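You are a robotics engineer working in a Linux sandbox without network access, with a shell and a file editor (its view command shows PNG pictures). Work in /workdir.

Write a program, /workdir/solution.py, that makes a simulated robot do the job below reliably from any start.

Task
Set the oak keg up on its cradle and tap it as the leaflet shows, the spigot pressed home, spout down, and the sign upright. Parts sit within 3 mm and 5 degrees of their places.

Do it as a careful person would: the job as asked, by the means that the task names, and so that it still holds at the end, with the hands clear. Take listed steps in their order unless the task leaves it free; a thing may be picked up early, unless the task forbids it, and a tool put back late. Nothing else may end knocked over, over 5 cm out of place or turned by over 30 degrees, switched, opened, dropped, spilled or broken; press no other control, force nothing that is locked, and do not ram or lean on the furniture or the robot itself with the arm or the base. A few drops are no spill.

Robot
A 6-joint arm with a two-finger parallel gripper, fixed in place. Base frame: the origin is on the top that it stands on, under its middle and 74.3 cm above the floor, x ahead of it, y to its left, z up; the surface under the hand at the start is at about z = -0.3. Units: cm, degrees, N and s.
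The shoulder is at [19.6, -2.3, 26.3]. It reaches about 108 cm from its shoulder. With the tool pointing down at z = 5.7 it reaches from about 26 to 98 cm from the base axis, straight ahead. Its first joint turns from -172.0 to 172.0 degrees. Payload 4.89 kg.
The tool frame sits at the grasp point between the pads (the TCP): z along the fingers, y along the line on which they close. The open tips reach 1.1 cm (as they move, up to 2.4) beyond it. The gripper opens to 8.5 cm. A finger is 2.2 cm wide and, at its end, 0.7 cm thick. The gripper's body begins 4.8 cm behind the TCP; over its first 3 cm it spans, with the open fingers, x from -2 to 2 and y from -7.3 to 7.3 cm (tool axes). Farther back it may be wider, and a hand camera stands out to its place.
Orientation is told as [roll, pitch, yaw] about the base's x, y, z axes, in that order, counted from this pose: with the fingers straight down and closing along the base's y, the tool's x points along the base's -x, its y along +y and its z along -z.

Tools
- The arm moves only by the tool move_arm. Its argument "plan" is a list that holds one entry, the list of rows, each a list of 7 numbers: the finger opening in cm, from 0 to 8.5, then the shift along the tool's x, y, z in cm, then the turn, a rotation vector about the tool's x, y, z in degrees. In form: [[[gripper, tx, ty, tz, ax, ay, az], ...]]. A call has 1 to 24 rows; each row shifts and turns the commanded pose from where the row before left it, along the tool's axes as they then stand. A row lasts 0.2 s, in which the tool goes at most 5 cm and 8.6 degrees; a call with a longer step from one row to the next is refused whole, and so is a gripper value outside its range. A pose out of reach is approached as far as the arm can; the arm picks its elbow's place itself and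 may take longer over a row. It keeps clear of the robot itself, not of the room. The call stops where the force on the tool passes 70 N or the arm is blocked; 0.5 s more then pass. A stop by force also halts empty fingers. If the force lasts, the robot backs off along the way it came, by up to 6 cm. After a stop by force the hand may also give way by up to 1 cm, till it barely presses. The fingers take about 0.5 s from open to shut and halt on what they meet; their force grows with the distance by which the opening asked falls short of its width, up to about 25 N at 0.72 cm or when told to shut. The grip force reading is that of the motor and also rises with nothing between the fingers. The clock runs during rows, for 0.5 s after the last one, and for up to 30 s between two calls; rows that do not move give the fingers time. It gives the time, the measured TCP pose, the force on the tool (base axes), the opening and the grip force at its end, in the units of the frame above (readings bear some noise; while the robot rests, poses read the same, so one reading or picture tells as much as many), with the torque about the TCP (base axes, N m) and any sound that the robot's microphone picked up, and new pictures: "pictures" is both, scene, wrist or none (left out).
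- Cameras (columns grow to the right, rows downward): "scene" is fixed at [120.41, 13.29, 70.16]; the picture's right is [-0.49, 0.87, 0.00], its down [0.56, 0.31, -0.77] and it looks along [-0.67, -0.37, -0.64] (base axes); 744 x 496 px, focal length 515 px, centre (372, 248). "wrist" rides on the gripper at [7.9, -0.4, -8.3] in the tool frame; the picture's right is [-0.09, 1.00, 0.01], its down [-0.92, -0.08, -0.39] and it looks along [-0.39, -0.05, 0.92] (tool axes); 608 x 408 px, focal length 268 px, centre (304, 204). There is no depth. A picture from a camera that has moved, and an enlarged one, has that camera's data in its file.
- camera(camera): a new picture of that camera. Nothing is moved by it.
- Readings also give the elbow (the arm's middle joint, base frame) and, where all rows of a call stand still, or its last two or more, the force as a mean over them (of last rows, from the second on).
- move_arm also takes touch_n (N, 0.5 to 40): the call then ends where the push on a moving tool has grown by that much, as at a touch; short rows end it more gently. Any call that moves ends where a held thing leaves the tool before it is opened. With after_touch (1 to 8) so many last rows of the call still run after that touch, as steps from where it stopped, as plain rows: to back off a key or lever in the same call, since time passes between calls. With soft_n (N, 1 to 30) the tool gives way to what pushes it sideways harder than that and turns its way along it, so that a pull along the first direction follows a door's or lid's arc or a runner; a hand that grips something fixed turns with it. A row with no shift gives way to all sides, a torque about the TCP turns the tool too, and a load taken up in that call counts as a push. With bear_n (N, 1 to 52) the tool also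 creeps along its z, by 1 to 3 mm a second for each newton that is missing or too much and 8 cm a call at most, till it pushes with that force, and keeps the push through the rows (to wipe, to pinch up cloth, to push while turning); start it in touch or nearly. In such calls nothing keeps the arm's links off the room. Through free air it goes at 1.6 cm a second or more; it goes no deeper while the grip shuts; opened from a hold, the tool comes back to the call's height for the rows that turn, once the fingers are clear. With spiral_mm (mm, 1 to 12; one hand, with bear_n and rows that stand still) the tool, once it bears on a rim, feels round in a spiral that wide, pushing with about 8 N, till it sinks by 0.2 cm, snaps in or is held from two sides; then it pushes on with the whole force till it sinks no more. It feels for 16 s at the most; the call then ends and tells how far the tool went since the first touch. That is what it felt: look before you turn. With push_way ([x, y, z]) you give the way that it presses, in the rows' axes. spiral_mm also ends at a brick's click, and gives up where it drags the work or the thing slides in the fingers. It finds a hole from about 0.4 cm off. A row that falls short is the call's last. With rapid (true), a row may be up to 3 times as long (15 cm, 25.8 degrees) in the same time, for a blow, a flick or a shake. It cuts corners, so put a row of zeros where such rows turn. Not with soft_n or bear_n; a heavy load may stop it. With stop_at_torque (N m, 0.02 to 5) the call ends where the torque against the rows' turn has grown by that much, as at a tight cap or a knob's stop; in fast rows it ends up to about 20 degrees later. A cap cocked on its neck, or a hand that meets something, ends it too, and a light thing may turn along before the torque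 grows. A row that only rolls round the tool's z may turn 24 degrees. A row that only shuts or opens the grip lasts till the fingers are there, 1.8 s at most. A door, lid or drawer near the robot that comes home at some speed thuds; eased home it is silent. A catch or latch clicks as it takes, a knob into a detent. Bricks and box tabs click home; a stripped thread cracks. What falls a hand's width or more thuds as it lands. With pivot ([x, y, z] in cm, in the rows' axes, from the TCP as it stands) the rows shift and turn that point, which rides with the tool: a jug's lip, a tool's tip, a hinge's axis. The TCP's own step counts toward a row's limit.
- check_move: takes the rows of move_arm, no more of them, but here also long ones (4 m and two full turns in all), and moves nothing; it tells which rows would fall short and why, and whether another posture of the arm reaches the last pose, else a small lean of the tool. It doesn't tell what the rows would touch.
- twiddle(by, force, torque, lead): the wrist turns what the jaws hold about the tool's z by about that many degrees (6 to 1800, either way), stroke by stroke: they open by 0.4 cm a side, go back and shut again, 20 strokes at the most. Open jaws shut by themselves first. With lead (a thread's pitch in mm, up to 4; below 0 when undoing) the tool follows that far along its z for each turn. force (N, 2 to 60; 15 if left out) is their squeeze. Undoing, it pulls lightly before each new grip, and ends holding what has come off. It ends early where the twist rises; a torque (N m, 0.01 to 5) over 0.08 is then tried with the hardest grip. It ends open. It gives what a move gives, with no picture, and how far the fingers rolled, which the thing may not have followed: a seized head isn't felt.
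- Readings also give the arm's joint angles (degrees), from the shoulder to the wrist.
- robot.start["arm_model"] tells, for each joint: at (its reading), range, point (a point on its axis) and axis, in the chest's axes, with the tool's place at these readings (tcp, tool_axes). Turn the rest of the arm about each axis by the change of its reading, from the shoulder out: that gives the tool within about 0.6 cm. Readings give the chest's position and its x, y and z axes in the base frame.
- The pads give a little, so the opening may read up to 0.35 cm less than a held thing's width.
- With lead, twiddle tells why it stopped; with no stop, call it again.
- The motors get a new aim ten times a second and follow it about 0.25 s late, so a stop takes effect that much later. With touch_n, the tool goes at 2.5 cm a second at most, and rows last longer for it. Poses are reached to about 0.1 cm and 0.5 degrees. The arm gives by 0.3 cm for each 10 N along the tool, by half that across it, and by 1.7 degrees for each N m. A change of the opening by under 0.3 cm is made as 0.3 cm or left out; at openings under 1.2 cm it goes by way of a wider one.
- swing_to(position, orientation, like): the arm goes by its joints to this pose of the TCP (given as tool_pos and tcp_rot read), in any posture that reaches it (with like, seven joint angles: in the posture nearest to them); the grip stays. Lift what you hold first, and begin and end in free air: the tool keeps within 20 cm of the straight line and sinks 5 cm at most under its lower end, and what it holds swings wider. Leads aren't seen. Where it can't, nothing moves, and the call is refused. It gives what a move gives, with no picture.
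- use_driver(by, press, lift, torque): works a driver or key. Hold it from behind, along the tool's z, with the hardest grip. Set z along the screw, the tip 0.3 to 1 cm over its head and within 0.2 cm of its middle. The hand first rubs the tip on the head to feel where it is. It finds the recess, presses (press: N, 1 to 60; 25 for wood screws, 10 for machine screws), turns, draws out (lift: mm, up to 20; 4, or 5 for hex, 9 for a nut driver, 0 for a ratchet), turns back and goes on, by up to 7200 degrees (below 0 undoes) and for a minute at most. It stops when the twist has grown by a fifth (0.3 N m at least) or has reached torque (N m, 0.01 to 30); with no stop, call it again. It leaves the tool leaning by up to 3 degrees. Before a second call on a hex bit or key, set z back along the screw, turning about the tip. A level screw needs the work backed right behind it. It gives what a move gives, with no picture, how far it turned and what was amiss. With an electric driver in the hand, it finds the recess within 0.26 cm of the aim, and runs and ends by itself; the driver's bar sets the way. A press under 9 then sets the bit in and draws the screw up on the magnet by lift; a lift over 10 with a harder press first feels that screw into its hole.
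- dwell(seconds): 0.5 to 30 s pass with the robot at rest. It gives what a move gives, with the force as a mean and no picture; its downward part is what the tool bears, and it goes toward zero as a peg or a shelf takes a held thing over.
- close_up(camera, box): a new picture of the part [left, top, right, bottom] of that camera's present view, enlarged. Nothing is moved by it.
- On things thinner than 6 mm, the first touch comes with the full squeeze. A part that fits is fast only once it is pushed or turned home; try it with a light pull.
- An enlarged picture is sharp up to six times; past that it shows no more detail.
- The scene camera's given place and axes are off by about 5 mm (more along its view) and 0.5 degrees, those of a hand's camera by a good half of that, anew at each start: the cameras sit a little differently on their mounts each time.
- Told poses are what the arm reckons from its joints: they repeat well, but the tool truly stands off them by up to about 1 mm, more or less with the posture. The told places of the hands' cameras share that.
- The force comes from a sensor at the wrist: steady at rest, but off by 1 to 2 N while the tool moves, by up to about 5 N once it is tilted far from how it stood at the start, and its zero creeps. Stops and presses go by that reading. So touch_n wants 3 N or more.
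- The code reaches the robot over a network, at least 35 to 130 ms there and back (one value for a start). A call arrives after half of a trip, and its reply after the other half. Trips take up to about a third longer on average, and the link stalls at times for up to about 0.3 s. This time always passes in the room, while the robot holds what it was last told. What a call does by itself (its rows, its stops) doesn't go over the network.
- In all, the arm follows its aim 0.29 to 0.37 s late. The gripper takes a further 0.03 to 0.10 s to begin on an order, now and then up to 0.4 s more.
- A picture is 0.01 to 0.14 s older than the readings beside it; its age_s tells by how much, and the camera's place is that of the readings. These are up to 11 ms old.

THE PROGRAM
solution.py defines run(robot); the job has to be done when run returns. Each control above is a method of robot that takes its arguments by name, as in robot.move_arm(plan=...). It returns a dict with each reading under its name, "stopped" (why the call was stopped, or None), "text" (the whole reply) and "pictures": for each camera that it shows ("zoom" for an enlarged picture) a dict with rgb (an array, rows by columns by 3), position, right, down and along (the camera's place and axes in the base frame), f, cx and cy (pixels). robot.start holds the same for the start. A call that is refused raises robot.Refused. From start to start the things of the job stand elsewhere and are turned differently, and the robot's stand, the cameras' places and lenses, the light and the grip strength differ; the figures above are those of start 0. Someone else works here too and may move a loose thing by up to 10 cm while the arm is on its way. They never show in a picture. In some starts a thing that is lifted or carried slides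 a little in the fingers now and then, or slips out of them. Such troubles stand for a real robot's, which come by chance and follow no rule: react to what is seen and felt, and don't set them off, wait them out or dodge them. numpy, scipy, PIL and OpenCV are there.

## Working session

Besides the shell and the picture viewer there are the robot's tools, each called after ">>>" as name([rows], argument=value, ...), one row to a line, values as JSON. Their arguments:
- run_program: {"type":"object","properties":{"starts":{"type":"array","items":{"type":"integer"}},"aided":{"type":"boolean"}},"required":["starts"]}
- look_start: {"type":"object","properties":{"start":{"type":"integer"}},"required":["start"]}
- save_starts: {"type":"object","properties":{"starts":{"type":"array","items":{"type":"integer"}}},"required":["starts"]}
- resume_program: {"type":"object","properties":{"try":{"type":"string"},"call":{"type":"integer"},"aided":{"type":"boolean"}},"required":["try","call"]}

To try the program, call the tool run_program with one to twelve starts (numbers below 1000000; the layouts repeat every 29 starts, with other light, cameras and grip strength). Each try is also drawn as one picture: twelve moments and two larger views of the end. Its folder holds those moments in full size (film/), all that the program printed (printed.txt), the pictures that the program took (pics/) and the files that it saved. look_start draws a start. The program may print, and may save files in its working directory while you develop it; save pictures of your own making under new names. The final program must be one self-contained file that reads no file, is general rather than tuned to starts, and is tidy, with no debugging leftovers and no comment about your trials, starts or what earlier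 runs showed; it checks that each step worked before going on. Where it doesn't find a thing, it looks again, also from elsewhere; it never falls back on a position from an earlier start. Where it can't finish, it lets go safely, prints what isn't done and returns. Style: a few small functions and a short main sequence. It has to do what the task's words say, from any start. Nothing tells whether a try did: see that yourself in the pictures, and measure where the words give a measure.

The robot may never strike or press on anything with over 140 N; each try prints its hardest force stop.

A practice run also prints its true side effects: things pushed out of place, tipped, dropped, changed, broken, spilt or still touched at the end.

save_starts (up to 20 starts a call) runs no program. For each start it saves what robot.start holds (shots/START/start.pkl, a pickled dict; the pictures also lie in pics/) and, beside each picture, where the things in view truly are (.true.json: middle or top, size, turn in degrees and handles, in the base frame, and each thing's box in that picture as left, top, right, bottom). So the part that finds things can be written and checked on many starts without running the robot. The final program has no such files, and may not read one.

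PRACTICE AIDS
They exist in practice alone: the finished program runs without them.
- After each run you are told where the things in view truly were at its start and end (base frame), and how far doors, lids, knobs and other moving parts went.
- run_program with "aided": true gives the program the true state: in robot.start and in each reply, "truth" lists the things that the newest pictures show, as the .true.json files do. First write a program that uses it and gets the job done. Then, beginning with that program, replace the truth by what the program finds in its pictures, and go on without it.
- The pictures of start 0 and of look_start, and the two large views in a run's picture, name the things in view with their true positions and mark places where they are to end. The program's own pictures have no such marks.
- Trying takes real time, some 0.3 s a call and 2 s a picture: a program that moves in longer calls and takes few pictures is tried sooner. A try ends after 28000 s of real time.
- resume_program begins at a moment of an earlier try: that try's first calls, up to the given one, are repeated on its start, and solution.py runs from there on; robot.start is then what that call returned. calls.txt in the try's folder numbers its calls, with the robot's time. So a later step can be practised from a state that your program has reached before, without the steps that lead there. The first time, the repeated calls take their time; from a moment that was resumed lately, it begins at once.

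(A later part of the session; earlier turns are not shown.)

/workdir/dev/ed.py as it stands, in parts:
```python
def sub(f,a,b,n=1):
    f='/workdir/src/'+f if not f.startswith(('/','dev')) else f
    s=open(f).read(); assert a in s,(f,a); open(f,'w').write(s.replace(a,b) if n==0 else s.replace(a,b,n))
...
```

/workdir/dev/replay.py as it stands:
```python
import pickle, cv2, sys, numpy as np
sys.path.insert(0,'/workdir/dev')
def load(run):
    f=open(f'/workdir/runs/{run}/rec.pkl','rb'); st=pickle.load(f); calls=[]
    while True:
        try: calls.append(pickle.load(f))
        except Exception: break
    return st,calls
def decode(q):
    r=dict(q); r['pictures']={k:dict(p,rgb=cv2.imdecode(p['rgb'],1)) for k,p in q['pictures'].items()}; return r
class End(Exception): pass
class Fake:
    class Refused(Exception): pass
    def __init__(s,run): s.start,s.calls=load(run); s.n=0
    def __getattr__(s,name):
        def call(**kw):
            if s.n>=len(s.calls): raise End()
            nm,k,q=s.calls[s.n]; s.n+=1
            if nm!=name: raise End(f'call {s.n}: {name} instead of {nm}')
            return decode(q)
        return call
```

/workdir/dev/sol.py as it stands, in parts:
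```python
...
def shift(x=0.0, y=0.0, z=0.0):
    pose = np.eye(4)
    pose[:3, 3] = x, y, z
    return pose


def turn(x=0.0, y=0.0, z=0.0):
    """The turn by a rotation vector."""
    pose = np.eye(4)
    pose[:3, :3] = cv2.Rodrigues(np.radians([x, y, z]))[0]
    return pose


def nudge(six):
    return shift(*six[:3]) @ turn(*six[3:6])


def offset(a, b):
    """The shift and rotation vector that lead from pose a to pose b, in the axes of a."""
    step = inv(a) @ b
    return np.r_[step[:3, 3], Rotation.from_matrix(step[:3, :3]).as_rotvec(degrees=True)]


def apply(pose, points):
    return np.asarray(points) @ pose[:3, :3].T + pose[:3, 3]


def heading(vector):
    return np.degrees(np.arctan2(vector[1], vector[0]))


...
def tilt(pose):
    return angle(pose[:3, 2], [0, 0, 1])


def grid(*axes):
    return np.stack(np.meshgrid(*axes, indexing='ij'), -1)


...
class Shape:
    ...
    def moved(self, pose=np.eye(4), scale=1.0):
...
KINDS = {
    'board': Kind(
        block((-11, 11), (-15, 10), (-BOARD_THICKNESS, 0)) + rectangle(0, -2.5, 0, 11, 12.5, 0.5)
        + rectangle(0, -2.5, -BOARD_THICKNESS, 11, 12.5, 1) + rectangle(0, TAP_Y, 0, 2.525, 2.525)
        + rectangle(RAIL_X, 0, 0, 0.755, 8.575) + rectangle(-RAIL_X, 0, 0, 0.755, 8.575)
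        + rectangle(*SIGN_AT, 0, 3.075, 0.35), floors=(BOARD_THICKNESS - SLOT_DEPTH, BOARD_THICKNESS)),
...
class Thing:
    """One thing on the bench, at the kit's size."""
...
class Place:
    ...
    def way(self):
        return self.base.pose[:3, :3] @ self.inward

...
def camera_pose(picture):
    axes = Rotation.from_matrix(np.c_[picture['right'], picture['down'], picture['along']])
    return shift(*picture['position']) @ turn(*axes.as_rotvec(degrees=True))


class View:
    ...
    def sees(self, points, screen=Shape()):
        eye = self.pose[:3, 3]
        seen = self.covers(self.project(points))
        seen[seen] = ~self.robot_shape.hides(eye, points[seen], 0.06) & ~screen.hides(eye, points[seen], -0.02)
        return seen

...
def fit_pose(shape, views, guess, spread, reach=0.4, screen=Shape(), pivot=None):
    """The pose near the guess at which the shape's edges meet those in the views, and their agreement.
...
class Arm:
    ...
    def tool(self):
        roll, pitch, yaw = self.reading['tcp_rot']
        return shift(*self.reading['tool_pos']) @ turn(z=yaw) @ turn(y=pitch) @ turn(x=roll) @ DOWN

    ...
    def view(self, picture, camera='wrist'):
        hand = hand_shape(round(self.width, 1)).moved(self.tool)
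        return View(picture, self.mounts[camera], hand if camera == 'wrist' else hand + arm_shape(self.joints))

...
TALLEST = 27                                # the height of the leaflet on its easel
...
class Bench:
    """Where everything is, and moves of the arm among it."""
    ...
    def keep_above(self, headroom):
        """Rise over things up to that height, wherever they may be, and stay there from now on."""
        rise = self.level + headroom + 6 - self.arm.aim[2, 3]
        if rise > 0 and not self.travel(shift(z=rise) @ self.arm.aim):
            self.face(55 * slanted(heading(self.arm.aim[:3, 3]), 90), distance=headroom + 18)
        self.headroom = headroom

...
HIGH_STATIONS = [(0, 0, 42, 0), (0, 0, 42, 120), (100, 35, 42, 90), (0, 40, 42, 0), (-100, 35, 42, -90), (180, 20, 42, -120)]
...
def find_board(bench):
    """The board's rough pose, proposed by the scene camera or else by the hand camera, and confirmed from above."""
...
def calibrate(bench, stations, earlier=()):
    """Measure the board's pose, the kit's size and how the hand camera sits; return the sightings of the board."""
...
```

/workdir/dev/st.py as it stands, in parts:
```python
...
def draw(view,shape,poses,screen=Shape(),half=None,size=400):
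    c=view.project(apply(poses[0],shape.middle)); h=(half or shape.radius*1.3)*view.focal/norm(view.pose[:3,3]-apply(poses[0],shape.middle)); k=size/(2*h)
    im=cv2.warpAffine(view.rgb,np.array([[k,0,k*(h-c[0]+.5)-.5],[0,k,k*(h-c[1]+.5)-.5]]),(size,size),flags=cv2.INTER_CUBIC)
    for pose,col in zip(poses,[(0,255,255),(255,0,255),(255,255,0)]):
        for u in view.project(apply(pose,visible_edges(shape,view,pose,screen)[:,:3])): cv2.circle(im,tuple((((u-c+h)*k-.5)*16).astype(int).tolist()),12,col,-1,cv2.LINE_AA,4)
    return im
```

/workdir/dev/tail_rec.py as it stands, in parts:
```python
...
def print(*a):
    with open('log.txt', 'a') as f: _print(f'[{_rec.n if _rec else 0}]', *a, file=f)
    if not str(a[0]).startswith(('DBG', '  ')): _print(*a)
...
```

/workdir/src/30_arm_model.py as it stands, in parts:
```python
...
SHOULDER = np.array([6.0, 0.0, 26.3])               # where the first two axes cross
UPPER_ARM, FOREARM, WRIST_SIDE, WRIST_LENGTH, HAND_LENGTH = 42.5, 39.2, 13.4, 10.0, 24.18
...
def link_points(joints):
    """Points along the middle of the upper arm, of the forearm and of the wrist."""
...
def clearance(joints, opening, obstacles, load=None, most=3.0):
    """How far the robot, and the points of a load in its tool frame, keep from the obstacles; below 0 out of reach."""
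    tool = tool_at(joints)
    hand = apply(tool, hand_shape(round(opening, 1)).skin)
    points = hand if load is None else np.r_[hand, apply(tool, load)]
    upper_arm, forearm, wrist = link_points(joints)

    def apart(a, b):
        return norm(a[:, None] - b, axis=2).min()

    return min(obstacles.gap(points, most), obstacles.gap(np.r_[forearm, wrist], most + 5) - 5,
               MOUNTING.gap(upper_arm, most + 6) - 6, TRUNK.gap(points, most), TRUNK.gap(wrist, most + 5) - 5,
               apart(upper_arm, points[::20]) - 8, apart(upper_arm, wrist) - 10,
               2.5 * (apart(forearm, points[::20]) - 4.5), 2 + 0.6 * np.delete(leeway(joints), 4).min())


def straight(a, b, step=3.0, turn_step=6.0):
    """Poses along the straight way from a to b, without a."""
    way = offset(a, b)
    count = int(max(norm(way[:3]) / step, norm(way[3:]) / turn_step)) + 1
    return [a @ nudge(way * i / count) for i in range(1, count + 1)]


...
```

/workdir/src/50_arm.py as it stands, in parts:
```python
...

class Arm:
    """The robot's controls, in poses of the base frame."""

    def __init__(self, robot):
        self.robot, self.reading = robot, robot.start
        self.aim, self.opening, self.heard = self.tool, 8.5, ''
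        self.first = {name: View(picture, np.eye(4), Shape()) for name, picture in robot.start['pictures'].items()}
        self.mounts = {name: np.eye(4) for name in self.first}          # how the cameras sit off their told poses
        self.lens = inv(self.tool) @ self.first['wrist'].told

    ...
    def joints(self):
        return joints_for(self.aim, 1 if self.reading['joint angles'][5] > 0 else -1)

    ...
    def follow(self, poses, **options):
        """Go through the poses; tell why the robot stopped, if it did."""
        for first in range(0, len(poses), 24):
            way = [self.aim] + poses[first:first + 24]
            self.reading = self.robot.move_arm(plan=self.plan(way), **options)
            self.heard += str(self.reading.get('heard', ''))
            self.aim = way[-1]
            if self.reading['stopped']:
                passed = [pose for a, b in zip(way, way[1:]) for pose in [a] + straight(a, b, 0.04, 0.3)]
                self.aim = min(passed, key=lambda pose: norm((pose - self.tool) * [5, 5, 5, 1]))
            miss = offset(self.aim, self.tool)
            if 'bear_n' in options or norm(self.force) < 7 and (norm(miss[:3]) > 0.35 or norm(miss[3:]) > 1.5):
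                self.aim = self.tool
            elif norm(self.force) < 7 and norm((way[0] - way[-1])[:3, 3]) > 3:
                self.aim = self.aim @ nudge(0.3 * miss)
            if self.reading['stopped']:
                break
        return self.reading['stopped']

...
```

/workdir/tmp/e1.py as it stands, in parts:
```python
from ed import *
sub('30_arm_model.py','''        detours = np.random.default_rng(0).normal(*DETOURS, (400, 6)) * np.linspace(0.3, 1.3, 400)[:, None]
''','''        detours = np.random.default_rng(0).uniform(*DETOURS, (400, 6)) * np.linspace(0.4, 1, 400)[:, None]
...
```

>>> run_program(starts=[2908,2906,2904,2914], aided=true)

```text
start 2908: the program ran to its end; ended at 1847 s after 1124 calls; force stops 0; side effects: kg spigot is still touched; picture: runs/064_start2908/film.png
truly, at the start (base frame, cm): cradle rail middle [65.5, -40.8, 1.8], turned -115.0 degrees; cradle saddle middle [39.8, -29.4, 2.5], turned -71.0 degrees; cradle rail middle [19.5, -32.5, 1.8], turned 18.0 degrees; cradle saddle middle [29.4, -48.5, 2.5], turned 135.0 degrees; small oak keg middle [31.4, 16.8, 7.7], turned -84.0 degrees; spigot handle middle [53.9, -33.2, 1.8], turned -35.0 degrees; vent peg middle [46.8, -51.8, 1.5], turned -96.0 degrees; copper drip dish middle [45.1, 7.0, 1.0], turned 93.0 degrees; chalk sign middle [48.1, -45.3, 2.9], turned -84.0 degrees; wooden spigot middle [50.1, -23.1, 2.9], turned -84.0 degrees; keg leaflet middle [63.3, -4.5, 12.7], turned -78.0 degrees
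truly, at the end (base frame, cm): cradle rail middle [34.7, -3.6, 2.6], turned -174.0 degrees; cradle saddle middle [30.8, -8.5, 4.5], turned -84.0 degrees; cradle rail middle [35.7, -12.4, 2.6], turned 6.0 degrees; cradle saddle middle [39.7, -7.5, 4.5], turned 96.0 degrees; small oak keg middle [35.5, -8.0, 11.7], turned -84.0 degrees; spigot handle middle [53.9, -33.2, 1.8], turned -35.0 degrees; vent peg middle [46.8, -51.8, 1.5], turned -96.0 degrees; copper drip dish middle [24.2, -9.2, 1.8], turned 6.0 degrees; chalk sign middle [48.1, -45.3, 2.9], turned -84.0 degrees; wooden spigot middle [22.2, -9.8, 6.8], turned -84.0 degrees; keg leaflet middle [63.3, -4.5, 12.7], turned -78.0 degrees
the dish did not go in
the keg did not go in
the spigot did not go in
row 1 steps farther than a row can; nothing moved
Traceback (most recent call last):
  File "solution.py", line 2055, in call
    t = _tm.time(); r = getattr(s._r, name)(**kw); s.n += 1; s.busy += _tm.time() - t
                        ~~~~~~~~~~~~~~~~~~~^^^^^^
Refused: row 1 steps farther than a row can; nothing moved

real 1593 s, robot 1356 s, cpu 227

start 2906: the program ran to its end; ended at 1476 s after 3947 calls; force stops 0; side effects: none; picture: runs/064_start2906/film.png
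truly, at the start (base frame, cm): cradle rail middle [28.8, -29.6, 1.5], turned 176.0 degrees; cradle saddle middle [31.0, -35.0, 2.2], turned 5.0 degrees; cradle rail middle [25.7, -42.9, 1.5], turned 21.0 degrees; cradle saddle middle [31.2, -60.7, 2.2], turned -72.0 degrees; small oak keg middle [33.3, 9.9, 7.2], turned -89.0 degrees; spigot handle middle [44.3, -53.5, 2.0], turned -83.0 degrees; wooden bung middle [41.9, 30.7, 0.8], turned -157.0 degrees; vent peg middle [49.8, -44.6, 1.2], turned 150.0 degrees; copper drip dish middle [25.0, 29.1, 0.7], turned -110.0 degrees; chalk sign middle [37.7, -21.1, 3.7], turned -175.0 degrees; wooden spigot middle [48.2, -31.7, 2.6], turned -89.0 degrees; keg leaflet middle [63.6, -11.8, 12.0], turned -95.0 degrees
truly, at the end (base frame, cm): cradle saddle middle [39.0, -15.1, 4.1], turned -89.0 degrees; cradle rail middle [34.7, -19.4, 2.2], turned 1.0 degrees; cradle saddle middle [30.3, -15.2, 4.1], turned 91.0 degrees; small oak keg middle [34.7, -15.1, 11.0], turned -89.0 degrees; spigot handle middle [24.0, -15.3, 8.9], turned -90.0 degrees; wooden bung middle [41.9, 30.7, 0.8], turned -157.0 degrees; vent peg middle [49.8, -44.6, 1.2], turned 150.0 degrees; copper drip dish middle [24.0, -15.1, 1.5], turned -80.0 degrees; chalk sign middle [17.3, -63.2, 2.2], turned 91.0 degrees; wooden spigot middle [26.1, -15.2, 6.7], turned -89.0 degrees
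there is no way to put the spigot there
the handle has slipped out
the handle has slipped out
real 2184 s, robot 1733 s, cpu 435

start 2904: the program ran to its end; ended at 1069 s after 705 calls; force stops 0; side effects: none; picture: runs/064_start2904/film.png
truly, at the start (base frame, cm): cradle rail middle [40.2, 2.6, 1.3], turned 84.0 degrees; cradle saddle middle [27.4, -29.1, 2.0], turned -179.0 degrees; cradle rail middle [32.7, -45.9, 1.3], turned -3.0 degrees; cradle saddle middle [31.6, -13.5, 2.0], turned -175.0 degrees; small oak keg middle [78.0, -16.6, 7.0], turned -173.0 degrees; spigot handle middle [48.5, -17.0, 2.1], turned 70.0 degrees; wooden bung middle [103.6, -20.1, 0.7], turned 76.0 degrees; vent peg middle [39.8, -21.7, 1.0], turned -76.0 degrees; copper drip dish middle [90.7, -27.7, 0.6], turned -51.0 degrees; chalk sign middle [16.2, -34.5, 2.4], turned -173.0 degrees; wooden spigot middle [38.2, -35.9, 2.4], turned -173.0 degrees
truly, at the end (base frame, cm): cradle rail middle [49.1, -21.2, 2.1], turned 97.0 degrees; cradle saddle middle [53.8, -25.0, 3.9], turned -173.0 degrees; cradle rail middle [57.5, -20.2, 2.1], turned -83.0 degrees; cradle saddle middle [52.8, -16.5, 3.9], turned -173.0 degrees; small oak keg middle [53.3, -20.7, 10.8], turned -173.0 degrees; spigot handle middle [52.0, -10.2, 8.7], turned 6.0 degrees; wooden bung middle [109.8, -26.3, 0.7], turned 76.0 degrees; copper drip dish middle [52.1, -10.2, 1.3], turned -139.0 degrees; chalk sign middle [16.2, -34.5, 2.4], turned -173.0 degrees; wooden spigot middle [52.2, -12.3, 6.5], turned -173.0 degrees
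the fingers did not get the bung
no grip takes the bung to its place
Not fitted: bung, peg, sign
real 867 s, robot 729 s, cpu 129

start 2914: the program ran to its end; ended at 1152 s after 761 calls; force stops 0; side effects: none; picture: runs/064_start2914/film.png
truly, at the start (base frame, cm): cradle rail middle [39.4, -14.3, 1.1], turned -105.0 degrees; cradle saddle middle [30.7, -7.0, 1.8], turned -158.0 degrees; cradle rail middle [23.8, -49.5, 1.1], turned 61.0 degrees; cradle saddle middle [15.4, -26.1, 1.8], turned 3.0 degrees; small oak keg middle [78.0, -22.6, 7.0], turned 178.0 degrees; spigot handle middle [36.0, -27.2, 1.1], turned 97.0 degrees; wooden bung middle [65.8, -31.4, 0.4], turned 124.0 degrees; vent peg middle [30.1, -37.4, 0.8], turned 31.0 degrees; copper drip dish middle [101.4, -30.6, 0.3], turned -97.0 degrees; chalk sign middle [14.1, -30.7, 2.2], turned 178.0 degrees; wooden spigot middle [35.9, -35.7, 2.2], turned 178.0 degrees; keg leaflet middle [62.7, -50.8, 12.3], turned -178.0 degrees
truly, at the end (base frame, cm): cradle rail middle [48.5, -22.9, 1.9], turned -92.0 degrees; cradle saddle middle [53.2, -18.5, 3.8], turned -2.0 degrees; cradle rail middle [57.4, -23.1, 1.9], turned 88.0 degrees; cradle saddle middle [52.9, -27.5, 3.8], turned -2.0 degrees; small oak keg middle [53.0, -23.0, 10.9], turned 178.0 degrees; spigot handle middle [53.3, -12.0, 8.8], turned 178.0 degrees; wooden bung middle [53.1, -23.1, 18.4], turned 120.0 degrees; vent peg middle [53.1, -23.1, 19.8], turned -161.0 degrees; copper drip dish middle [53.2, -11.7, 1.1], turned 167.0 degrees; chalk sign middle [46.6, -10.1, 2.6], turned -2.0 degrees; wooden spigot middle [53.3, -14.2, 6.5], turned 178.0 degrees
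The keg is set up and tapped.
real 1099 s, robot 1000 s, cpu 94
```

```bash
cd /workdir; ./S 064 | cut -c1-420; ./L 064_start2908 | tail -22 | head -12 | cut -c1-110
```

```text
## 064_start2904
keg.85 o.70 rac.9 rai.91 rai.92 sad.94 sad.93 sta.8 spi.94 sig.92 dis.95 o.80 bun.95 peg.94 han.32 t.55 han.2 t.31 han.16 t.53 han.48 t.51 han.78 bun.94 | hold min 0.65
222:rail 256:rail 297:rail J J J J J J 344:saddle J 390:saddle J 433:dish 467:dish[0.15 0.17 5.23] 500:dish[0.15 0.17 5.21] 533:keg 565:spigot <snap> pull -0.54 613:handle J J 663:bung 
  672 the fingers did not get the bung 703:bung 
  703 no grip takes the bung to its place final sign [-0.47 38.54 0.05] True final bung [-17.25 59.44 0.98] True final peg [-1.65 70.25 1.17] True 
  705 Not fitted: bung, peg, sign 
  705 real 867 s, robot 729 s, cpu 129
## 064_start2906
keg.85 o.3 rac.9 rai.92 rai.89 sad.91 sad.92 sta.84 spi.96 sig.92 dis.96 o.80 bun.95 peg.94 han t.35 han.25 t.87 han.44 t.63 han t.08 han han.86 | hold min 0.71
176:rail 207:rail J J 250:rail J J 291:saddle 323:saddle 356:dish 392:keg 424:spigot 
  435 there is no way to put the spigot there 455:spigot J J <snap> pull -0.35 pull -0.16 511:handle 
  531 STOP stopped in row 7: the held thing left the tool; the commanded pos 
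  531 the handle has slipped out 539:handle 
  550 STOP stopped in row 15: the held thing left the tool; the commanded po 
  550 the handle has slipped out 593:handle 625:handle 
  3947 real 2184 s, robot 1733 s, cpu 435
## 064_start2908
keg.83 o.70 rac.77 rai.92 rai.93 sad.83 sad.83 sta.87 spi.37 t.29 sig.91 dis.93 o.80 bun.95 peg.93 han.89 spi.86 | hold min 0.5
210:rail J J J J 252:rail[0.26 0.27 2.87] J J J J J J J J J J J J J 316:rail J J J J J J J J J J J 376:saddle 419:saddle J 461:dish J J J J J J J J J J J J J J J J J J J J J J J J J J J J J J 
  546 the dish did not go in 613:dish J J 659:keg 692:keg[0.18 0.55 0.67] 723:keg[0.07 0.49 0.56] 758:keg[0.08 0.53 0.65] 789:keg[0.14 0.52 0.64] 821:keg[0.19 0.54 0.59] 
  863 the keg did not go in 920:keg 952:keg[0.22 0.54 0.73] 984:keg[0.17 0.54 0.76] 1017:keg[0.19 0.52 0.63] 1050:keg[0.11 0.5 0.49] 1082:spigot J J J J J J 
  1120 the spigot did not go in 
  1121 row 1 steps farther than a row can; nothing moved 
  1122 real 1593 s, robot 1356 s, cpu 227
## 064_start2914
keg.83 o.0 rac.88 rai.91 rai.86 sad.93 sad.95 sta.89 spi.94 sig.9 dis.94 o.80 bun.91 peg.93 han.95 | hold min 0.65
175:rail J J J J J J J J J J J J J J J J J J J J J J J J 269:rail J J J 312:saddle 345:saddle J J J J J J J J J J 401:dish 434:keg 466:spigot J <snap> pull -0.20 pull -0.10 513:handle J 562:bung 614:bung[-0.05 0.12 1.04] 629:peg 687:peg[0.06 0.08 0.47] 702:sign 
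  761 The keg is set up and tapped. 
  761 real 1099 s, robot 1000 s, cpu 94
[1112] step [-0. -1.27 -0.03] [-1.4 -2.3 0.3] JAM
[1113] step [-0.09 -1.26 0.07] [-0.3 -2. 0.7] JAM
[1114] step [-0.11 -1.24 0.13] [-1. -0.6 0.1] 
[1115] step [-0.11 -1.12 0.13] [-1.2 -3.7 -0.2] JAM
[1116] step [-0.21 -1.05 0.13] [-1.4 -2.9 -0.1] JAM
[1117] step [-0.28 -1.06 0.12] [-0.2 -2.4 0.3] JAM
[1118] step [-0.3 -1.07 0.11] [-0.7 -0.8 0.2] 
[1119] step [-0.31 -0.89 0.08] [-0.8 -3.7 -0.6] JAM
[1120] the spigot did not go in
[1121] row 1 steps farther than a row can; nothing moved
[1122] Traceback (most recent call last):
 File "solution.py", line 2055, in call
```

```bash
cd /workdir && ./L 064_start2908 | grep "calib\|scene\|leaflet" | cut -c1-150; ./L 061_start2038 | grep "calib\|scene" | cut -c1-150; ./L 064_start2908 | sed -n '/^\[659\]/,/^\[692\] ====/p' | cut -c1-100 | tail -16;  ./L 064_start2908 | sed -n '/^\[1082\] ====/,/^\[1111\]/p' | cut -c1-100; cat > tmp/y.py <<'E'
from st import *
f=Fake('064_start2908')
for i in range(1117,len(f.calls)):
    name,kw,r=f.calls[i]
    if name=='check_move': print(i+1,name,len(kw['plan'][0]),np.round(kw['plan'][0][0],1),r['text'][:200]); continue
    if name=='move_arm': print(i+1,len(kw['plan'][0]),r['tool_pos'],r['tcp_rot'],r['joint angles'],r['stopped'])
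del f
f=Fake('064_start2906'); print(Counter(c[0] for c in f.calls[625:]))
for i in [j for j in range(625,len(f.calls)) if f.calls[j][0]=='move_arm'][-3:]+[700,701,2000]:
    name,kw,r=f.calls[i]
    if name=='check_move': print(i+1,name,len(kw['plan'][0]),np.round(kw['plan'][0][0],1),r['text'][:160]); continue
    if name=='move_arm': print(i+1,len(kw['plan'][0]),r['tool_pos'],r['tcp_rot'],r['joint angles'],r['stopped'])
E
./P tmp/y.py
```

```text
[25] calib 6 [0.228 0.113 0.312 0.305 0.001 0.068 -0.232 0.655 -0.308 0.118 -0.253] 9.40396096497309 0.9663573259085982
[31] leaflet 2 0.73 0.97 [62.9 -4.6 12.1]
[37] leaflet 4 0.68 0.96 [62.9 -4.9 12.4]
[48] leaflet 7 0.59 0.97 [63. -4.6 12.1]
[107] calib 8 [-0.111 0.017 -0.161 0.35 0.015 -0.035 0.123 0.162 -0.03 0.331 -0.6] 15.157738357584826 0.9813340338432495
[186] scene [0.6 0.06 0.39 0.2 -0.14 -0.8] 0.99 [0. 0.]
[26] calib 6 [-0.002 -0.003 0.326 -0.406 0.022 -0.008 0.036 -0.555 -0.075 -0.239 0.344] 1.3200835875806227 0.98719700001542
[92] calib 8 [0.014 -0.001 0.005 -0.066 -0.001 0.016 -0.026 -0.51 -0.124 -0.281 0.405] 2.2032183004870864 0.9857382553519637
[172] scene [1.03 -0.11 -0.36 -0.03 -0.47 0.06] 0.95 [0. 0.7]
[665] before keg [0.06 -0.02 -0.1 -0.24 0.04 -0.] 0.91 lean 10 cost 22 2
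[667] grip 3.92 3.87 [-0.26 -0.23 1.54] None
[670] hold [-0.03 -0.08 -0.11 -0.28 -0.09 0.06] 0.57 0.63 0.86
[676] hold [-0.02 0.02 0.03 0.56 -0.06 -0.19] 0.78 0.65 0.82
[676] base [-0.01 -0.13 0.01 0. -0.05 -0.08] 0.64
[677] over [0.02 -0.03 2.15 -0.1 0.1 0.02] [0.5 0.7 -5.1]
[678] base [-0.02 -0.11 0.03 -0.01 -0.04 -0.09] 0.63
[680] over [-0.06 -0.04 1.78 -0.1 0.1 0.03] [0.7 0.3 -4.6]
[681] down [0.07 0.01 0.27 -0.1 0.1 0.03] [0.4 0.3 -5.2]
[682] down [0.03 -0.06 0.3 -0.1 0.1 0.03] [0.3 0. -5.]
[688] register [-0.2 -0.08 -0.03 0. 0. 0.01] 0.63
[692] register [0.13 0.1 0.02 0. 0. -0.06] 0.68
[692] neck 0.83 0.76
[692] seen keg [-0.09 -0.03 0.18 -0.44 0.33 0.02] 0.83
[692] inspected keg [-0.09 -0.19 0.51 -0.54 0.39 -0.04]
[692] ==== keg [0.18 0.55 0.67]
[1082] ==== spigot [-22.09 28.14 3.05]
[1086] neighbour handle 0.61
[1087] before spigot [-0.18 -0.07 -0.01 -0.07 0.14 -0.09] 0.94 lean 4 cost 15 3
[1089] grip 2.36 2.36 [-0.24 0.2 1.24] None
[1092] hold [-0.06 0.08 -0.02 1.06 -0.05 1.11] 0.54 0.8 0.87
[1104] hold [0.01 -0.02 -0.01 0.39 0.12 -0.34] 0.9 0.76 0.89
[1104] base [-0. -0. 0. -0. 0. -0.] 0.0
[1105] over [-0.04 -2.62 -0.05 -0.13 0.02 -0.04] [-0.2 0.7 0.7]
[1106] base [-0.02 0.01 0.01 -0. 0. -0.] 0.13
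[1107] over [-0.02 -2.14 0.04 -0.24 -0.18 -0.03] [0.4 1. 0.1]
[1108] step [-0.02 -1.98 0.01] [-1.1 0.3 -0.4] 
[1109] step [0. -1.81 -0.01] [-0.9 0.1 -0.3] 
[1110] step [-0.03 -1.58 -0.03] [-1. 0.1 -0.1] 
[1111] step [-0.08 -1.44 -0.03] [-0.9 0.6 0.3] 
1118 9 [22.88, -9.34, 10.26] [0.0, 2.2, 6.4] [-69.3, 7.6, 0.0, 142.9, -30.1, -92.2, 104.4] None
1119 7 [23.06, -9.31, 10.23] [0.0, 2.4, 6.4] [-68.3, 7.9, 0.0, 142.5, -30.2, -92.3, 105.3] None
1120 7 [20.32, -9.85, 10.23] [-0.1, 2.2, 6.4] [-80.4, 4.2, 0.0, 146.8, -29.1, -92.2, 93.2] None
1121 24 [20.29, -9.84, 9.13] [-0.1, 2.2, 6.4] [-80.4, 6.6, 0.0, 147.3, -26.2, -92.2, 93.2] None
1122 24 [20.29, -9.84, 9.14] [-0.1, 2.2, 6.4] [-80.4, 6.6, 0.0, 147.3, -26.2, -92.2, 93.2] None
Counter({'check_move': 3287, 'move_arm': 28, 'close_up': 6, 'camera': 1})
664 4 [23.58, -15.19, 16.23] [0.5, 10.6, -179.6] [-91.1, -2.6, 0.0, 139.7, -42.7, -79.4, -91.5] None
666 24 [43.36, 5.79, 69.85] [90.0, -35.9, -75.2] [-75.3, -41.8, 0.0, 97.9, -35.4, 0.0, -127.3] None
667 6 [40.81, 10.93, 68.22] [81.6, -50.5, -53.0] [-77.2, -44.7, 0.0, 97.8, -19.7, 18.5, -124.5] None
701 check_move 20 [  5.2  -7.5  52.  -11.4 -55.9  22.6 -25.7] would fall short: row 1, 2, 3, 4, 5 (row 1: the arm can't take that pose from this posture; short by 50.2 cm and 61.0 degrees; another posture of the arm reache
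702 check_move 21 [  5.2  -9.4  53.6 -11.7 -55.9  22.6 -25.7] would fall short: row 1, 2, 3, 4, 5, 6 (row 1: the arm can't take that pose from this posture; short by 51.9 cm and 61.0 degrees; another posture of the arm rea
2001 check_move 18 [  5.2  -9.4  53.6 -11.7 -55.9  22.6 -25.7] would fall short: row 1, 2, 3, 4, 5 (row 1: the arm can't take that pose from this posture; short by 51.9 cm and 61.0 degrees; another posture of the arm reache
```

```bash
cd /workdir && cat > tmp/e.py <<'E'
from ed import *
sub('30_arm_model.py',"""    upper_arm, forearm, wrist = link_points(joints)

    def apart""","""    upper_arm, forearm, wrist = link_points(joints)
    ahead = apply(turn(z=-joints[0]), apply(tool, [0, 0, -HAND_LENGTH]) - SHOULDER)[0]      # of the first joint's axis

    def apart""")
sub('30_arm_model.py',"apart(upper_arm, wrist) - 10,\n","apart(upper_arm, wrist) - 10, ahead - 5.5,\n")
sub('50_arm.py',"""            if self.reading['stopped']:
                break
        return self.reading['stopped']
""","""            if self.reading['stopped']:
                break
        return self.reading['stopped']
""")
sub('50_arm.py',"""            way = [self.aim] + poses[first:first + 24]
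""","""            way = [self.aim] + poses[first:first + 24]
            if len(straight(*way[:2], *LONGEST_ROW)) > 1:
                return 'it fell short of its way'
""")
sub('50_arm.py',"""
class Arm:""","""
LONGEST_ROW = 4.99, 8.59        # the shift and the turn that one row may have


class Arm:""")
E
./P tmp/e.py; ./build.sh
cat > tmp/x.py <<'E'
from st import *
old=sol.sight_board; S=[]
def sb(b,views,near=None):
    p,a=old(b,views,near); print(p[:3,3],round(heading(p[:3,0]),1),round(tilt(p),1),round(a,2)); S.append((views[0],p,near,b.scale)); return p,a
sol.sight_board=sb
f=Fake('064_start2908'); b=Bench(f); b.keep_above(TALLEST); b.things=[Thing('board',b.scale,find_board(b))]; calibrate(b,HIGH_STATIONS)
ims=[draw(v,KINDS['board'].shape.moved(scale=s),[p],half=17,size=400) for v,p,_,s in S[-6:]]
cv2.imwrite('/workdir/tmp/a.png',np.vstack([np.hstack(ims[:3]),np.hstack(ims[3:])])[...,::-1])
E
./P tmp/x.py 2>&1 | tail -12 | cut -c1-160; grep -h "DBG calib" runs/0[456]*/log.txt | awk '{printf "%s:%.1f ", $4, $(NF-1)}' | tr ' ' '\n' | awk -F: '$2>4 || ($1!=6 && $1!=8)' | tr '\n' ' '; grep -h "DBG calib" runs/0[456]*/log.txt | wc -l
```

```text
[34.67 -9.86  3.1 ] -83.9 0.1 0.95
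[34.8  -7.95  1.97] -83.8 0.3 0.97
[34.75 -7.93  1.97] -83.8 0.2 0.97
[35.04 -8.13  1.92] -83.8 0.2 0.94
[35.04 -8.36  1.94] -83.8 0.1 0.96
[34.55 -8.01  2.21] -83.9 0.5 0.93
[35.7  -8.03  2.21] -83.6 0.6 0.96
[35.25 -8.46  2.09] -83.6 0.6 0.97
DBG calib 6 [ 0.23  0.11  0.31  0.3   0.    0.07 -0.23  0.66 -0.31  0.12 -0.25] 9.40396096497309 0.9663573259085982
6:9.4 8:15.2 95
```

```bash
cd /workdir && cat > tmp/x.py <<'E'
from st import *
ls=sol.least_squares
def L(f,x0,**k):
    r=ls(f,x0,**k); print(r.status,r.nfev,round(r.cost,1),np.abs(r.fun[:-6]).reshape(-1,8).max(1)); 
    r2=ls(f,x0); r3=ls(f,r2.x,**k); print(r3.status,round(r3.cost,1),r3.x,np.abs(r3.fun[:-6]).reshape(-1,8).max(1)); return r
sol.least_squares=L
f=Fake('064_start2908'); b=Bench(f); b.keep_above(TALLEST); b.things=[Thing('board',b.scale,find_board(b))]; calibrate(b,HIGH_STATIONS)
for i in range(6,25):
    name,kw,r=f.calls[i]
    if name=='move_arm': print(i+1,r['tool_pos'],r['tcp_rot'],r['wrist_force'])
    if name=='close_up': p=r['pictures']['zoom']; print('   ',p.get('age_s'),offset(b.arm.lens,inv(Arm.tool.fget(type('o',(),{'reading':last})))@camera_pose(p)))
    if name=='move_arm': last=r
E
./P tmp/x.py 2>&1 | tail -22 | cut -c1-170
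```

```text
2 17 62.1 [1.9  8.16 1.15 2.04 9.4  1.85]
2 62.1 [ 0.23  0.11  0.31  0.3   0.    0.07 -0.23  0.65 -0.31  0.12 -0.25] [1.9  8.16 1.15 2.04 9.4  1.85]
DBG calib 6 [ 0.23  0.11  0.31  0.3   0.    0.07 -0.23  0.66 -0.31  0.12 -0.25] 9.40396096497309 0.9663573259085982
8 [34.69, -12.83, 34.23] [-0.2, -0.1, -60.0] [-0.1, 0.1, 0.0]
    0.096 [-0.01  0.03 -0.03 -0.14  0.05  0.1 ]
11 [27.2, -8.04, 34.23] [0.3, 0.1, -180.0] [0.0, 0.1, 0.5]
    0.105 [ 0.02  0.04 -0.01  0.03  0.17  0.09]
14 [29.68, -28.95, 35.89] [-32.0, 17.1, 175.4] [-0.5, 2.3, -0.2]
    0.079 [ 0.02  0.01 -0.03 -0.01  0.15  0.09]
17 [25.9, 2.23, 40.99] [-11.5, 2.3, -33.2] [0.4, -0.7, 0.3]
18 [21.71, 4.81, 41.86] [-18.1, 0.1, 0.2] [0.1, -0.4, 0.0]
    0.108 [ 0.01  0.01  0.   -0.05 -0.    0.09]
21 [42.53, 17.04, 33.99] [32.1, 17.0, 125.0] [-0.6, -1.1, 0.3]
    0.108 [ 0.04 -0.05 -0.01  0.06  0.1   0.15]
24 [43.63, -3.27, 35.13] [18.1, 0.0, 90.0] [-0.3, 0.7, 0.9]
    0.109 [-0.    0.04 -0.05  0.1   0.06  0.07]
```

```bash
cd /workdir && cat > tmp/x.py <<'E'
from st import *
ls=sol.least_squares
def L(f,x0,**k):
    r=ls(f,x0,**k); n=(len(r.fun)-6)//8
    for i in range(n):
        w=np.ones(len(r.fun)); w[8*i:8*i+8]=0
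        q=ls(lambda x:f(x)*w,x0,**k); print(i,round(q.cost,1),q.x[2:],np.abs(f(q.x)[:-6]).reshape(-1,8).max(1).round(1))
    print(r.fun[:-6].reshape(-1,8).round(1)[[1,4]])
    return r
sol.least_squares=L
f=Fake('064_start2908'); b=Bench(f); b.keep_above(TALLEST); b.things=[Thing('board',b.scale,find_board(b))]; calibrate(b,HIGH_STATIONS)
E
./P tmp/x.py 2>&1 | tail -9 | cut -c1-170
```

```text
0 53.7 [ 0.48 -0.18  0.    0.19 -0.24  0.34 -0.35 -0.11  0.2 ] [7.2 4.2 1.6 4.  9.9 2.6]
1 35.8 [ 0.35  0.23 -0.    0.07 -0.25  0.76 -0.32  0.1  -0.19] [ 1.8 10.7  1.7  1.9  7.8  2. ]
2 59.7 [ 0.27  0.25  0.   -0.   -0.21  0.67 -0.26  0.18 -0.18] [1.8 7.7 2.4 1.6 9.8 1.8]
3 54.7 [ 0.16  0.7   0.01  0.12 -0.42  0.46 -0.61  0.17 -0.65] [2.8 6.1 1.6 5.1 9.1 1.5]
4 28.6 [ 0.36  0.22  0.   -0.02  0.04  0.49 -0.02  0.17 -0.2 ] [ 0.7  5.6  1.2  1.7 12.5  4.3]
5 58.4 [ 0.36  0.14  0.   -0.09 -0.12  0.53 -0.21  0.23 -0.07] [ 0.6  6.3  1.   1.7 11.4  3.3]
[[-0.9 -2.8 -3.1 -7.7  0.6 -3.7  1.5 -8.2]
 [ 1.3  2.8  5.9  5.5 -0.8  5.5  3.6  9.4]]
DBG calib 6 [ 0.23  0.11  0.31  0.3   0.    0.07 -0.23  0.66 -0.31  0.12 -0.25] 9.40396096497309 0.9663573259085982
```

View /workdir/tmp/a.png

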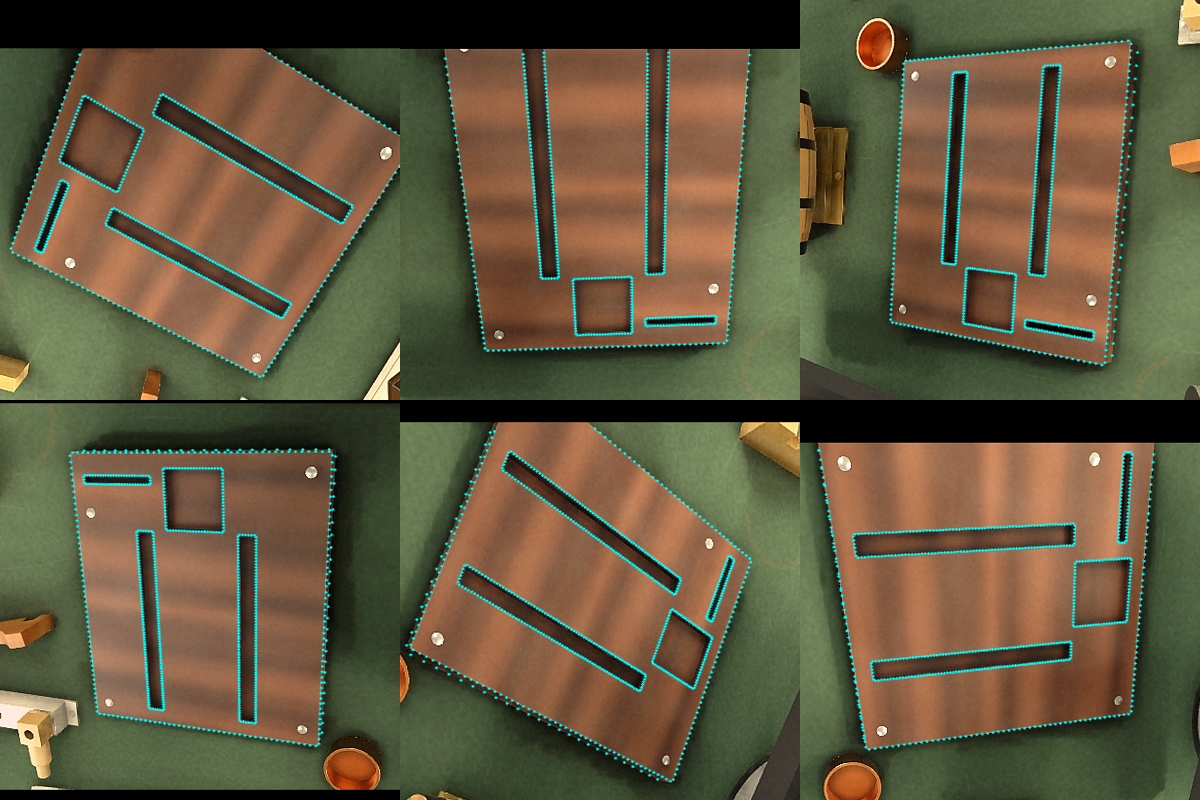

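```bash
cd /workdir && cat > tmp/x.py <<'E'
from st import *
import runpy
f=Fake('064_start2908'); b=Bench(f); rough=shift(35.2,-7.95,1.6)@turn(z=-83.8); b.scale=0.986
corners=grid((-11,11),(-15,10),[0]).reshape(-1,3)*b.scale; S=[]
shape=KINDS['board'].shape.moved(scale=b.scale)
for n in range(1,215):
    nm,kw,r=f.calls[n-1]
    if nm=='move_arm': b.arm.reading=r
    if r['pictures'] and kw.get('camera')=='wrist':
        v=b.arm.view(list(decode(r)['pictures'].values())[0])
        if v.sees(apply(rough,shape.edges[:,:3])).mean()>0.75:
            p,a=fit_pose(shape,[v],rough,[1]*6,0.8); p,a=fit_pose(shape,[v],p,[1]*6,0.3)
            if a>0.85: S.append((n,v.told,apply(inv(v.told)@p,corners),b.arm.reading['joint angles']))
pickle.dump((S,rough,corners),open('/workdir/tmp/S.pkl','wb'))
E
./P tmp/x.py; cat > tmp/y.py <<'E'
from st import *
S,rough,corners=pickle.load(open('/workdir/tmp/S.pkl','rb')); print([s[0] for s in S])
def fit(mode,split=0):
    def m(x):
        e=x[11:]; board=apply(rough@shift(*x[:3])@turn(*(e[:2] if mode=='tilt' else (0,0)),x[3]),corners*(1+x[4])); out=[]
        for n,told,seen,_ in S:
            a=apply(inv(told@nudge(x[5:11]+(e if mode=='split' and n>split else 0))),board)
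            out.append(a[:,:2]/a[:,2:]*(1+0.01*e[0] if mode=='focal' else 1)-seen[:,:2]/seen[:,2:])
        return np.r_[np.ravel(out)/0.001,x[5:]/0.5]
    r=least_squares(m,np.zeros(17),loss='soft_l1'); print(mode,split,round(r.cost),r.x[2:],'\n   ',np.abs(r.fun[:-12]).reshape(-1,8).max(1).round(0))
for mode in 'none','tilt','focal': fit(mode)
for s in 10,13,16,20: fit('split',s)
E
./P tmp/y.py | cut -c1-170
```

```text
[6, 9, 12, 15, 19, 22, 25, 31, 56, 60, 61, 64, 191, 192, 195, 196, 199, 200, 203, 204]
none 0 215 [-0.17 -0.23 -0.   -0.14  0.18 -0.07 -0.17  0.13  0.34  0.    0.    0.    0.    0.    0.  ] 
    [ 1.  1. 10.  7.  5.  9.  3.  8.  4.  3.  3.  1.  1.  2.  4.  3.  3.  3.  4.  4.]
tilt 0 203 [-0.16 -0.25 -0.   -0.11  0.2  -0.06 -0.14  0.09  0.35 -0.18 -0.37  0.    0.    0.    0.  ] 
    [2. 1. 9. 8. 4. 9. 2. 8. 4. 4. 4. 2. 2. 2. 4. 4. 2. 2. 3. 4.]
focal 0 215 [-0.17 -0.23 -0.   -0.14  0.17 -0.13 -0.17  0.14  0.34  0.17  0.    0.    0.    0.    0.  ] 
    [ 1.  1. 10.  7.  5.  9.  3.  8.  4.  3.  3.  1.  1.  1.  4.  4.  3.  3.  4.  5.]
split 10 210 [-0.18 -0.21 -0.   -0.07  0.16 -0.07 -0.14  0.06  0.29 -0.09 -0.05  0.04 -0.12  0.12  0.04] 
    [ 0.  1. 10.  7.  5.  8.  2.  8.  4.  2.  3.  1.  3.  4.  3.  3.  2.  2.  3.  4.]
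split 13 198 [-0.22 -0.2  -0.01 -0.15  0.09 -0.03 -0.16  0.12  0.31 -0.02 -0.06  0.06 -0.19  0.08  0.  ] 
    [1. 1. 6. 7. 6. 7. 2. 7. 4. 2. 2. 1. 6. 6. 3. 3. 2. 2. 3. 3.]
split 16 183 [-0.19 -0.16 -0.01 -0.04  0.27  0.05  0.13  0.04  0.19 -0.14 -0.28 -0.05 -0.57  0.17  0.08] 
    [2. 1. 5. 3. 6. 6. 1. 7. 5. 2. 1. 2. 7. 7. 3. 3. 2. 2. 2. 2.]
split 20 162 [-0.23 -0.13 -0.01 -0.21  0.23  0.09  0.11  0.29  0.2   0.05 -0.3  -0.06 -0.64 -0.11  0.03] 
    [2. 2. 6. 2. 2. 5. 2. 6. 6. 2. 2. 3. 8. 8. 3. 3. 1. 2. 2. 2.]
```

```bash
cd /workdir && cat dev/cfg.json && cat build.sh && wc -l src/*.py && cat src/90_main.py
```

```text
{"most":1700,"patch":"/workdir/dev/p_feel.py"}
#!/bin/bash
# build.sh: dev build with recorder;  build.sh final: clean build
cd /workdir; cat src/*.py > dev/sol.py
if [ "$1" = final ]; then grep -v "print('DBG" dev/sol.py > solution.py; else cat dev/sol.py dev/tail_rec.py > solution.py; fi
python3 -c "import ast;ast.parse(open('/workdir/solution.py').read())"
   234 src/10_geometry.py
   167 src/20_kit.py
   160 src/30_arm_model.py
   295 src/40_vision.py
   100 src/50_arm.py
   164 src/60_bench.py
   380 src/70_finding.py
   175 src/75_planning.py
   263 src/80_handling.py
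   110 src/90_main.py
  2048 total
# ---------------------------------------------------------------- the job

# The leaflet's steps: part, what it goes on, its seat there, how far it enters, the push, the way in.
STEPS = [('rail', 'board', shift(-RAIL_X, 0, -SLOT_DEPTH) @ turn(z=90), SLOT_DEPTH, 10),
         ('rail', 'board', shift(RAIL_X, 0, -SLOT_DEPTH) @ turn(z=90), SLOT_DEPTH, 10),
         ('saddle', 'board', shift(0, SADDLE_Y, SADDLE_Z), 1.4, 10),
         ('saddle', 'board', shift(0, -SADDLE_Y, SADDLE_Z), 1.4, 10),
         ('dish', 'board', shift(0, TAP_Y, -SLOT_DEPTH), SLOT_DEPTH, 8),
         ('keg', 'board', shift(z=KEG_Z), 1.5, 0),
         ('spigot', 'keg', shift(0, HEAD_Y - 3.95, TAP_Z), 1.9, 15, (0, 1, 0), TAP_HOLE),
         ('handle', 'spigot', shift(z=-0.47), 1.7, 1.3),
         ('bung', 'keg', shift(z=NECK_TOP - 1), 1.0, 30),
         ('peg', 'bung', shift(z=1.0), 1.6, 25),
         ('sign', 'board', shift(*SIGN_AT, -SLOT_DEPTH), SLOT_DEPTH, 8)]


def assign_places(bench):
    """The parts in the leaflet's order, each with its place."""
    parts = []
    for name, base, seat, entry, *how in STEPS:
        parts.append(next(thing for thing in bench.named(name) if thing not in parts))
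        parts[-1].place = Place(bench.named(base)[0], scaled(seat, bench.scale), entry * bench.scale, *how)
    return parts


def sits(part):
    """Whether a part is in its place. Its seat holds it there, so once it has been seen home only a clear miss counts."""
    if part.fitted and part.name != 'keg':
        limits = 0.4, 0.55, 6
    elif part.place.push > TIGHT and not part.pressed:      # a further press sets a tight part home and straight
        limits = 0.13, 0.4, 2.2
    else:
        limits = (0.22, 0.4, 4) if part.tries < 3 else (0.3, 0.5, 5)
    return part.known and part.place.base.pose is not None and np.less(part.place.miss(part), limits).all()


def recover(bench):
    """Put down what is still in the hand, and find what is lost."""
    free_hand(bench)
    for thing in bench.things:
        thing.sought = not thing.known and (thing.sought or not find_again(bench, thing, thing.rests, rounds=1))


def advance(bench, part):
    """Bring a part nearer to being fitted, or move a thing that is in its way."""
    place = part.place
    if not part.known and not find_again(bench, part, part.rests):
        raise GiveUp(f'the {part.name} was not found')
    part.sought = False
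    if place.push > TIGHT and place.miss(part)[1] < place.entry - 0.15:
        return press_home(bench, part)
    others = [thing for thing in bench.loose() if thing is not part]
    near = [thing for thing in others if thing.body.gap(np.array([part.middle, place.goal[:3, 3]]), 9) < 9]
    for thing in [thing for thing in others if bench.over_board(thing) and not thing.tries] + [part] + near:
        if move(bench, thing, [place] if thing is part else stops(bench, thing)):
            return None
    raise GiveUp(f'no grip takes the {part.name} to its place')


def assemble(bench, parts):
    """Work at the first part that does not sit in its place, till all do."""
    for _ in range(50):
        try:
            recover(bench)
            for part in parts:
                part.fitted = sits(part)
            part = next((part for part in parts if not part.fitted), None)
            if part is None:
                return
            part.tries += 1
            if part.tries > 12:
                raise GiveUp(f'the {part.name} could not be fitted')
            advance(bench, part)
        except Trouble as trouble:
            print(trouble)


def review(bench):
    """Look once more at all that lies open to view; the cradle is as right as the keg on it."""
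    keg, dish, spigot, handle, bung, peg = (bench.named(name)[0] for name in 'keg dish spigot handle bung peg'.split())
    inspect(bench, keg, [bung, peg])
    inspect(bench, handle, [spigot, dish])


def insist(step, bench):
    """Repeat a step, a few times at most, till it meets no trouble."""
    for _ in range(3):
        try:
            return step(bench)
        except Trouble as trouble:
            print(trouble)
    raise GiveUp('the trouble does not end')


def run(robot):
    bench = Bench(robot)
    try:
        insist(survey, bench)
        parts = assign_places(bench)
        assemble(bench, parts)
        insist(review, bench)
        assemble(bench, parts)
    except (GiveUp, robot.Refused) as reason:
        print(reason)
    free_hand(bench)
    with suppress(Trouble):
        bench.keep_above(TALLEST)
    for part in bench.things: part.place and part.known and print('DBG final', part.name, np.round(part.place.miss(part), 2), part.known)
    undone = Counter(step[0] for step in STEPS) - Counter(thing.name for thing in bench.things if thing.fitted)
    print('Not fitted: ' + ', '.join(undone.elements()) if undone else 'The keg is set up and tapped.')
```

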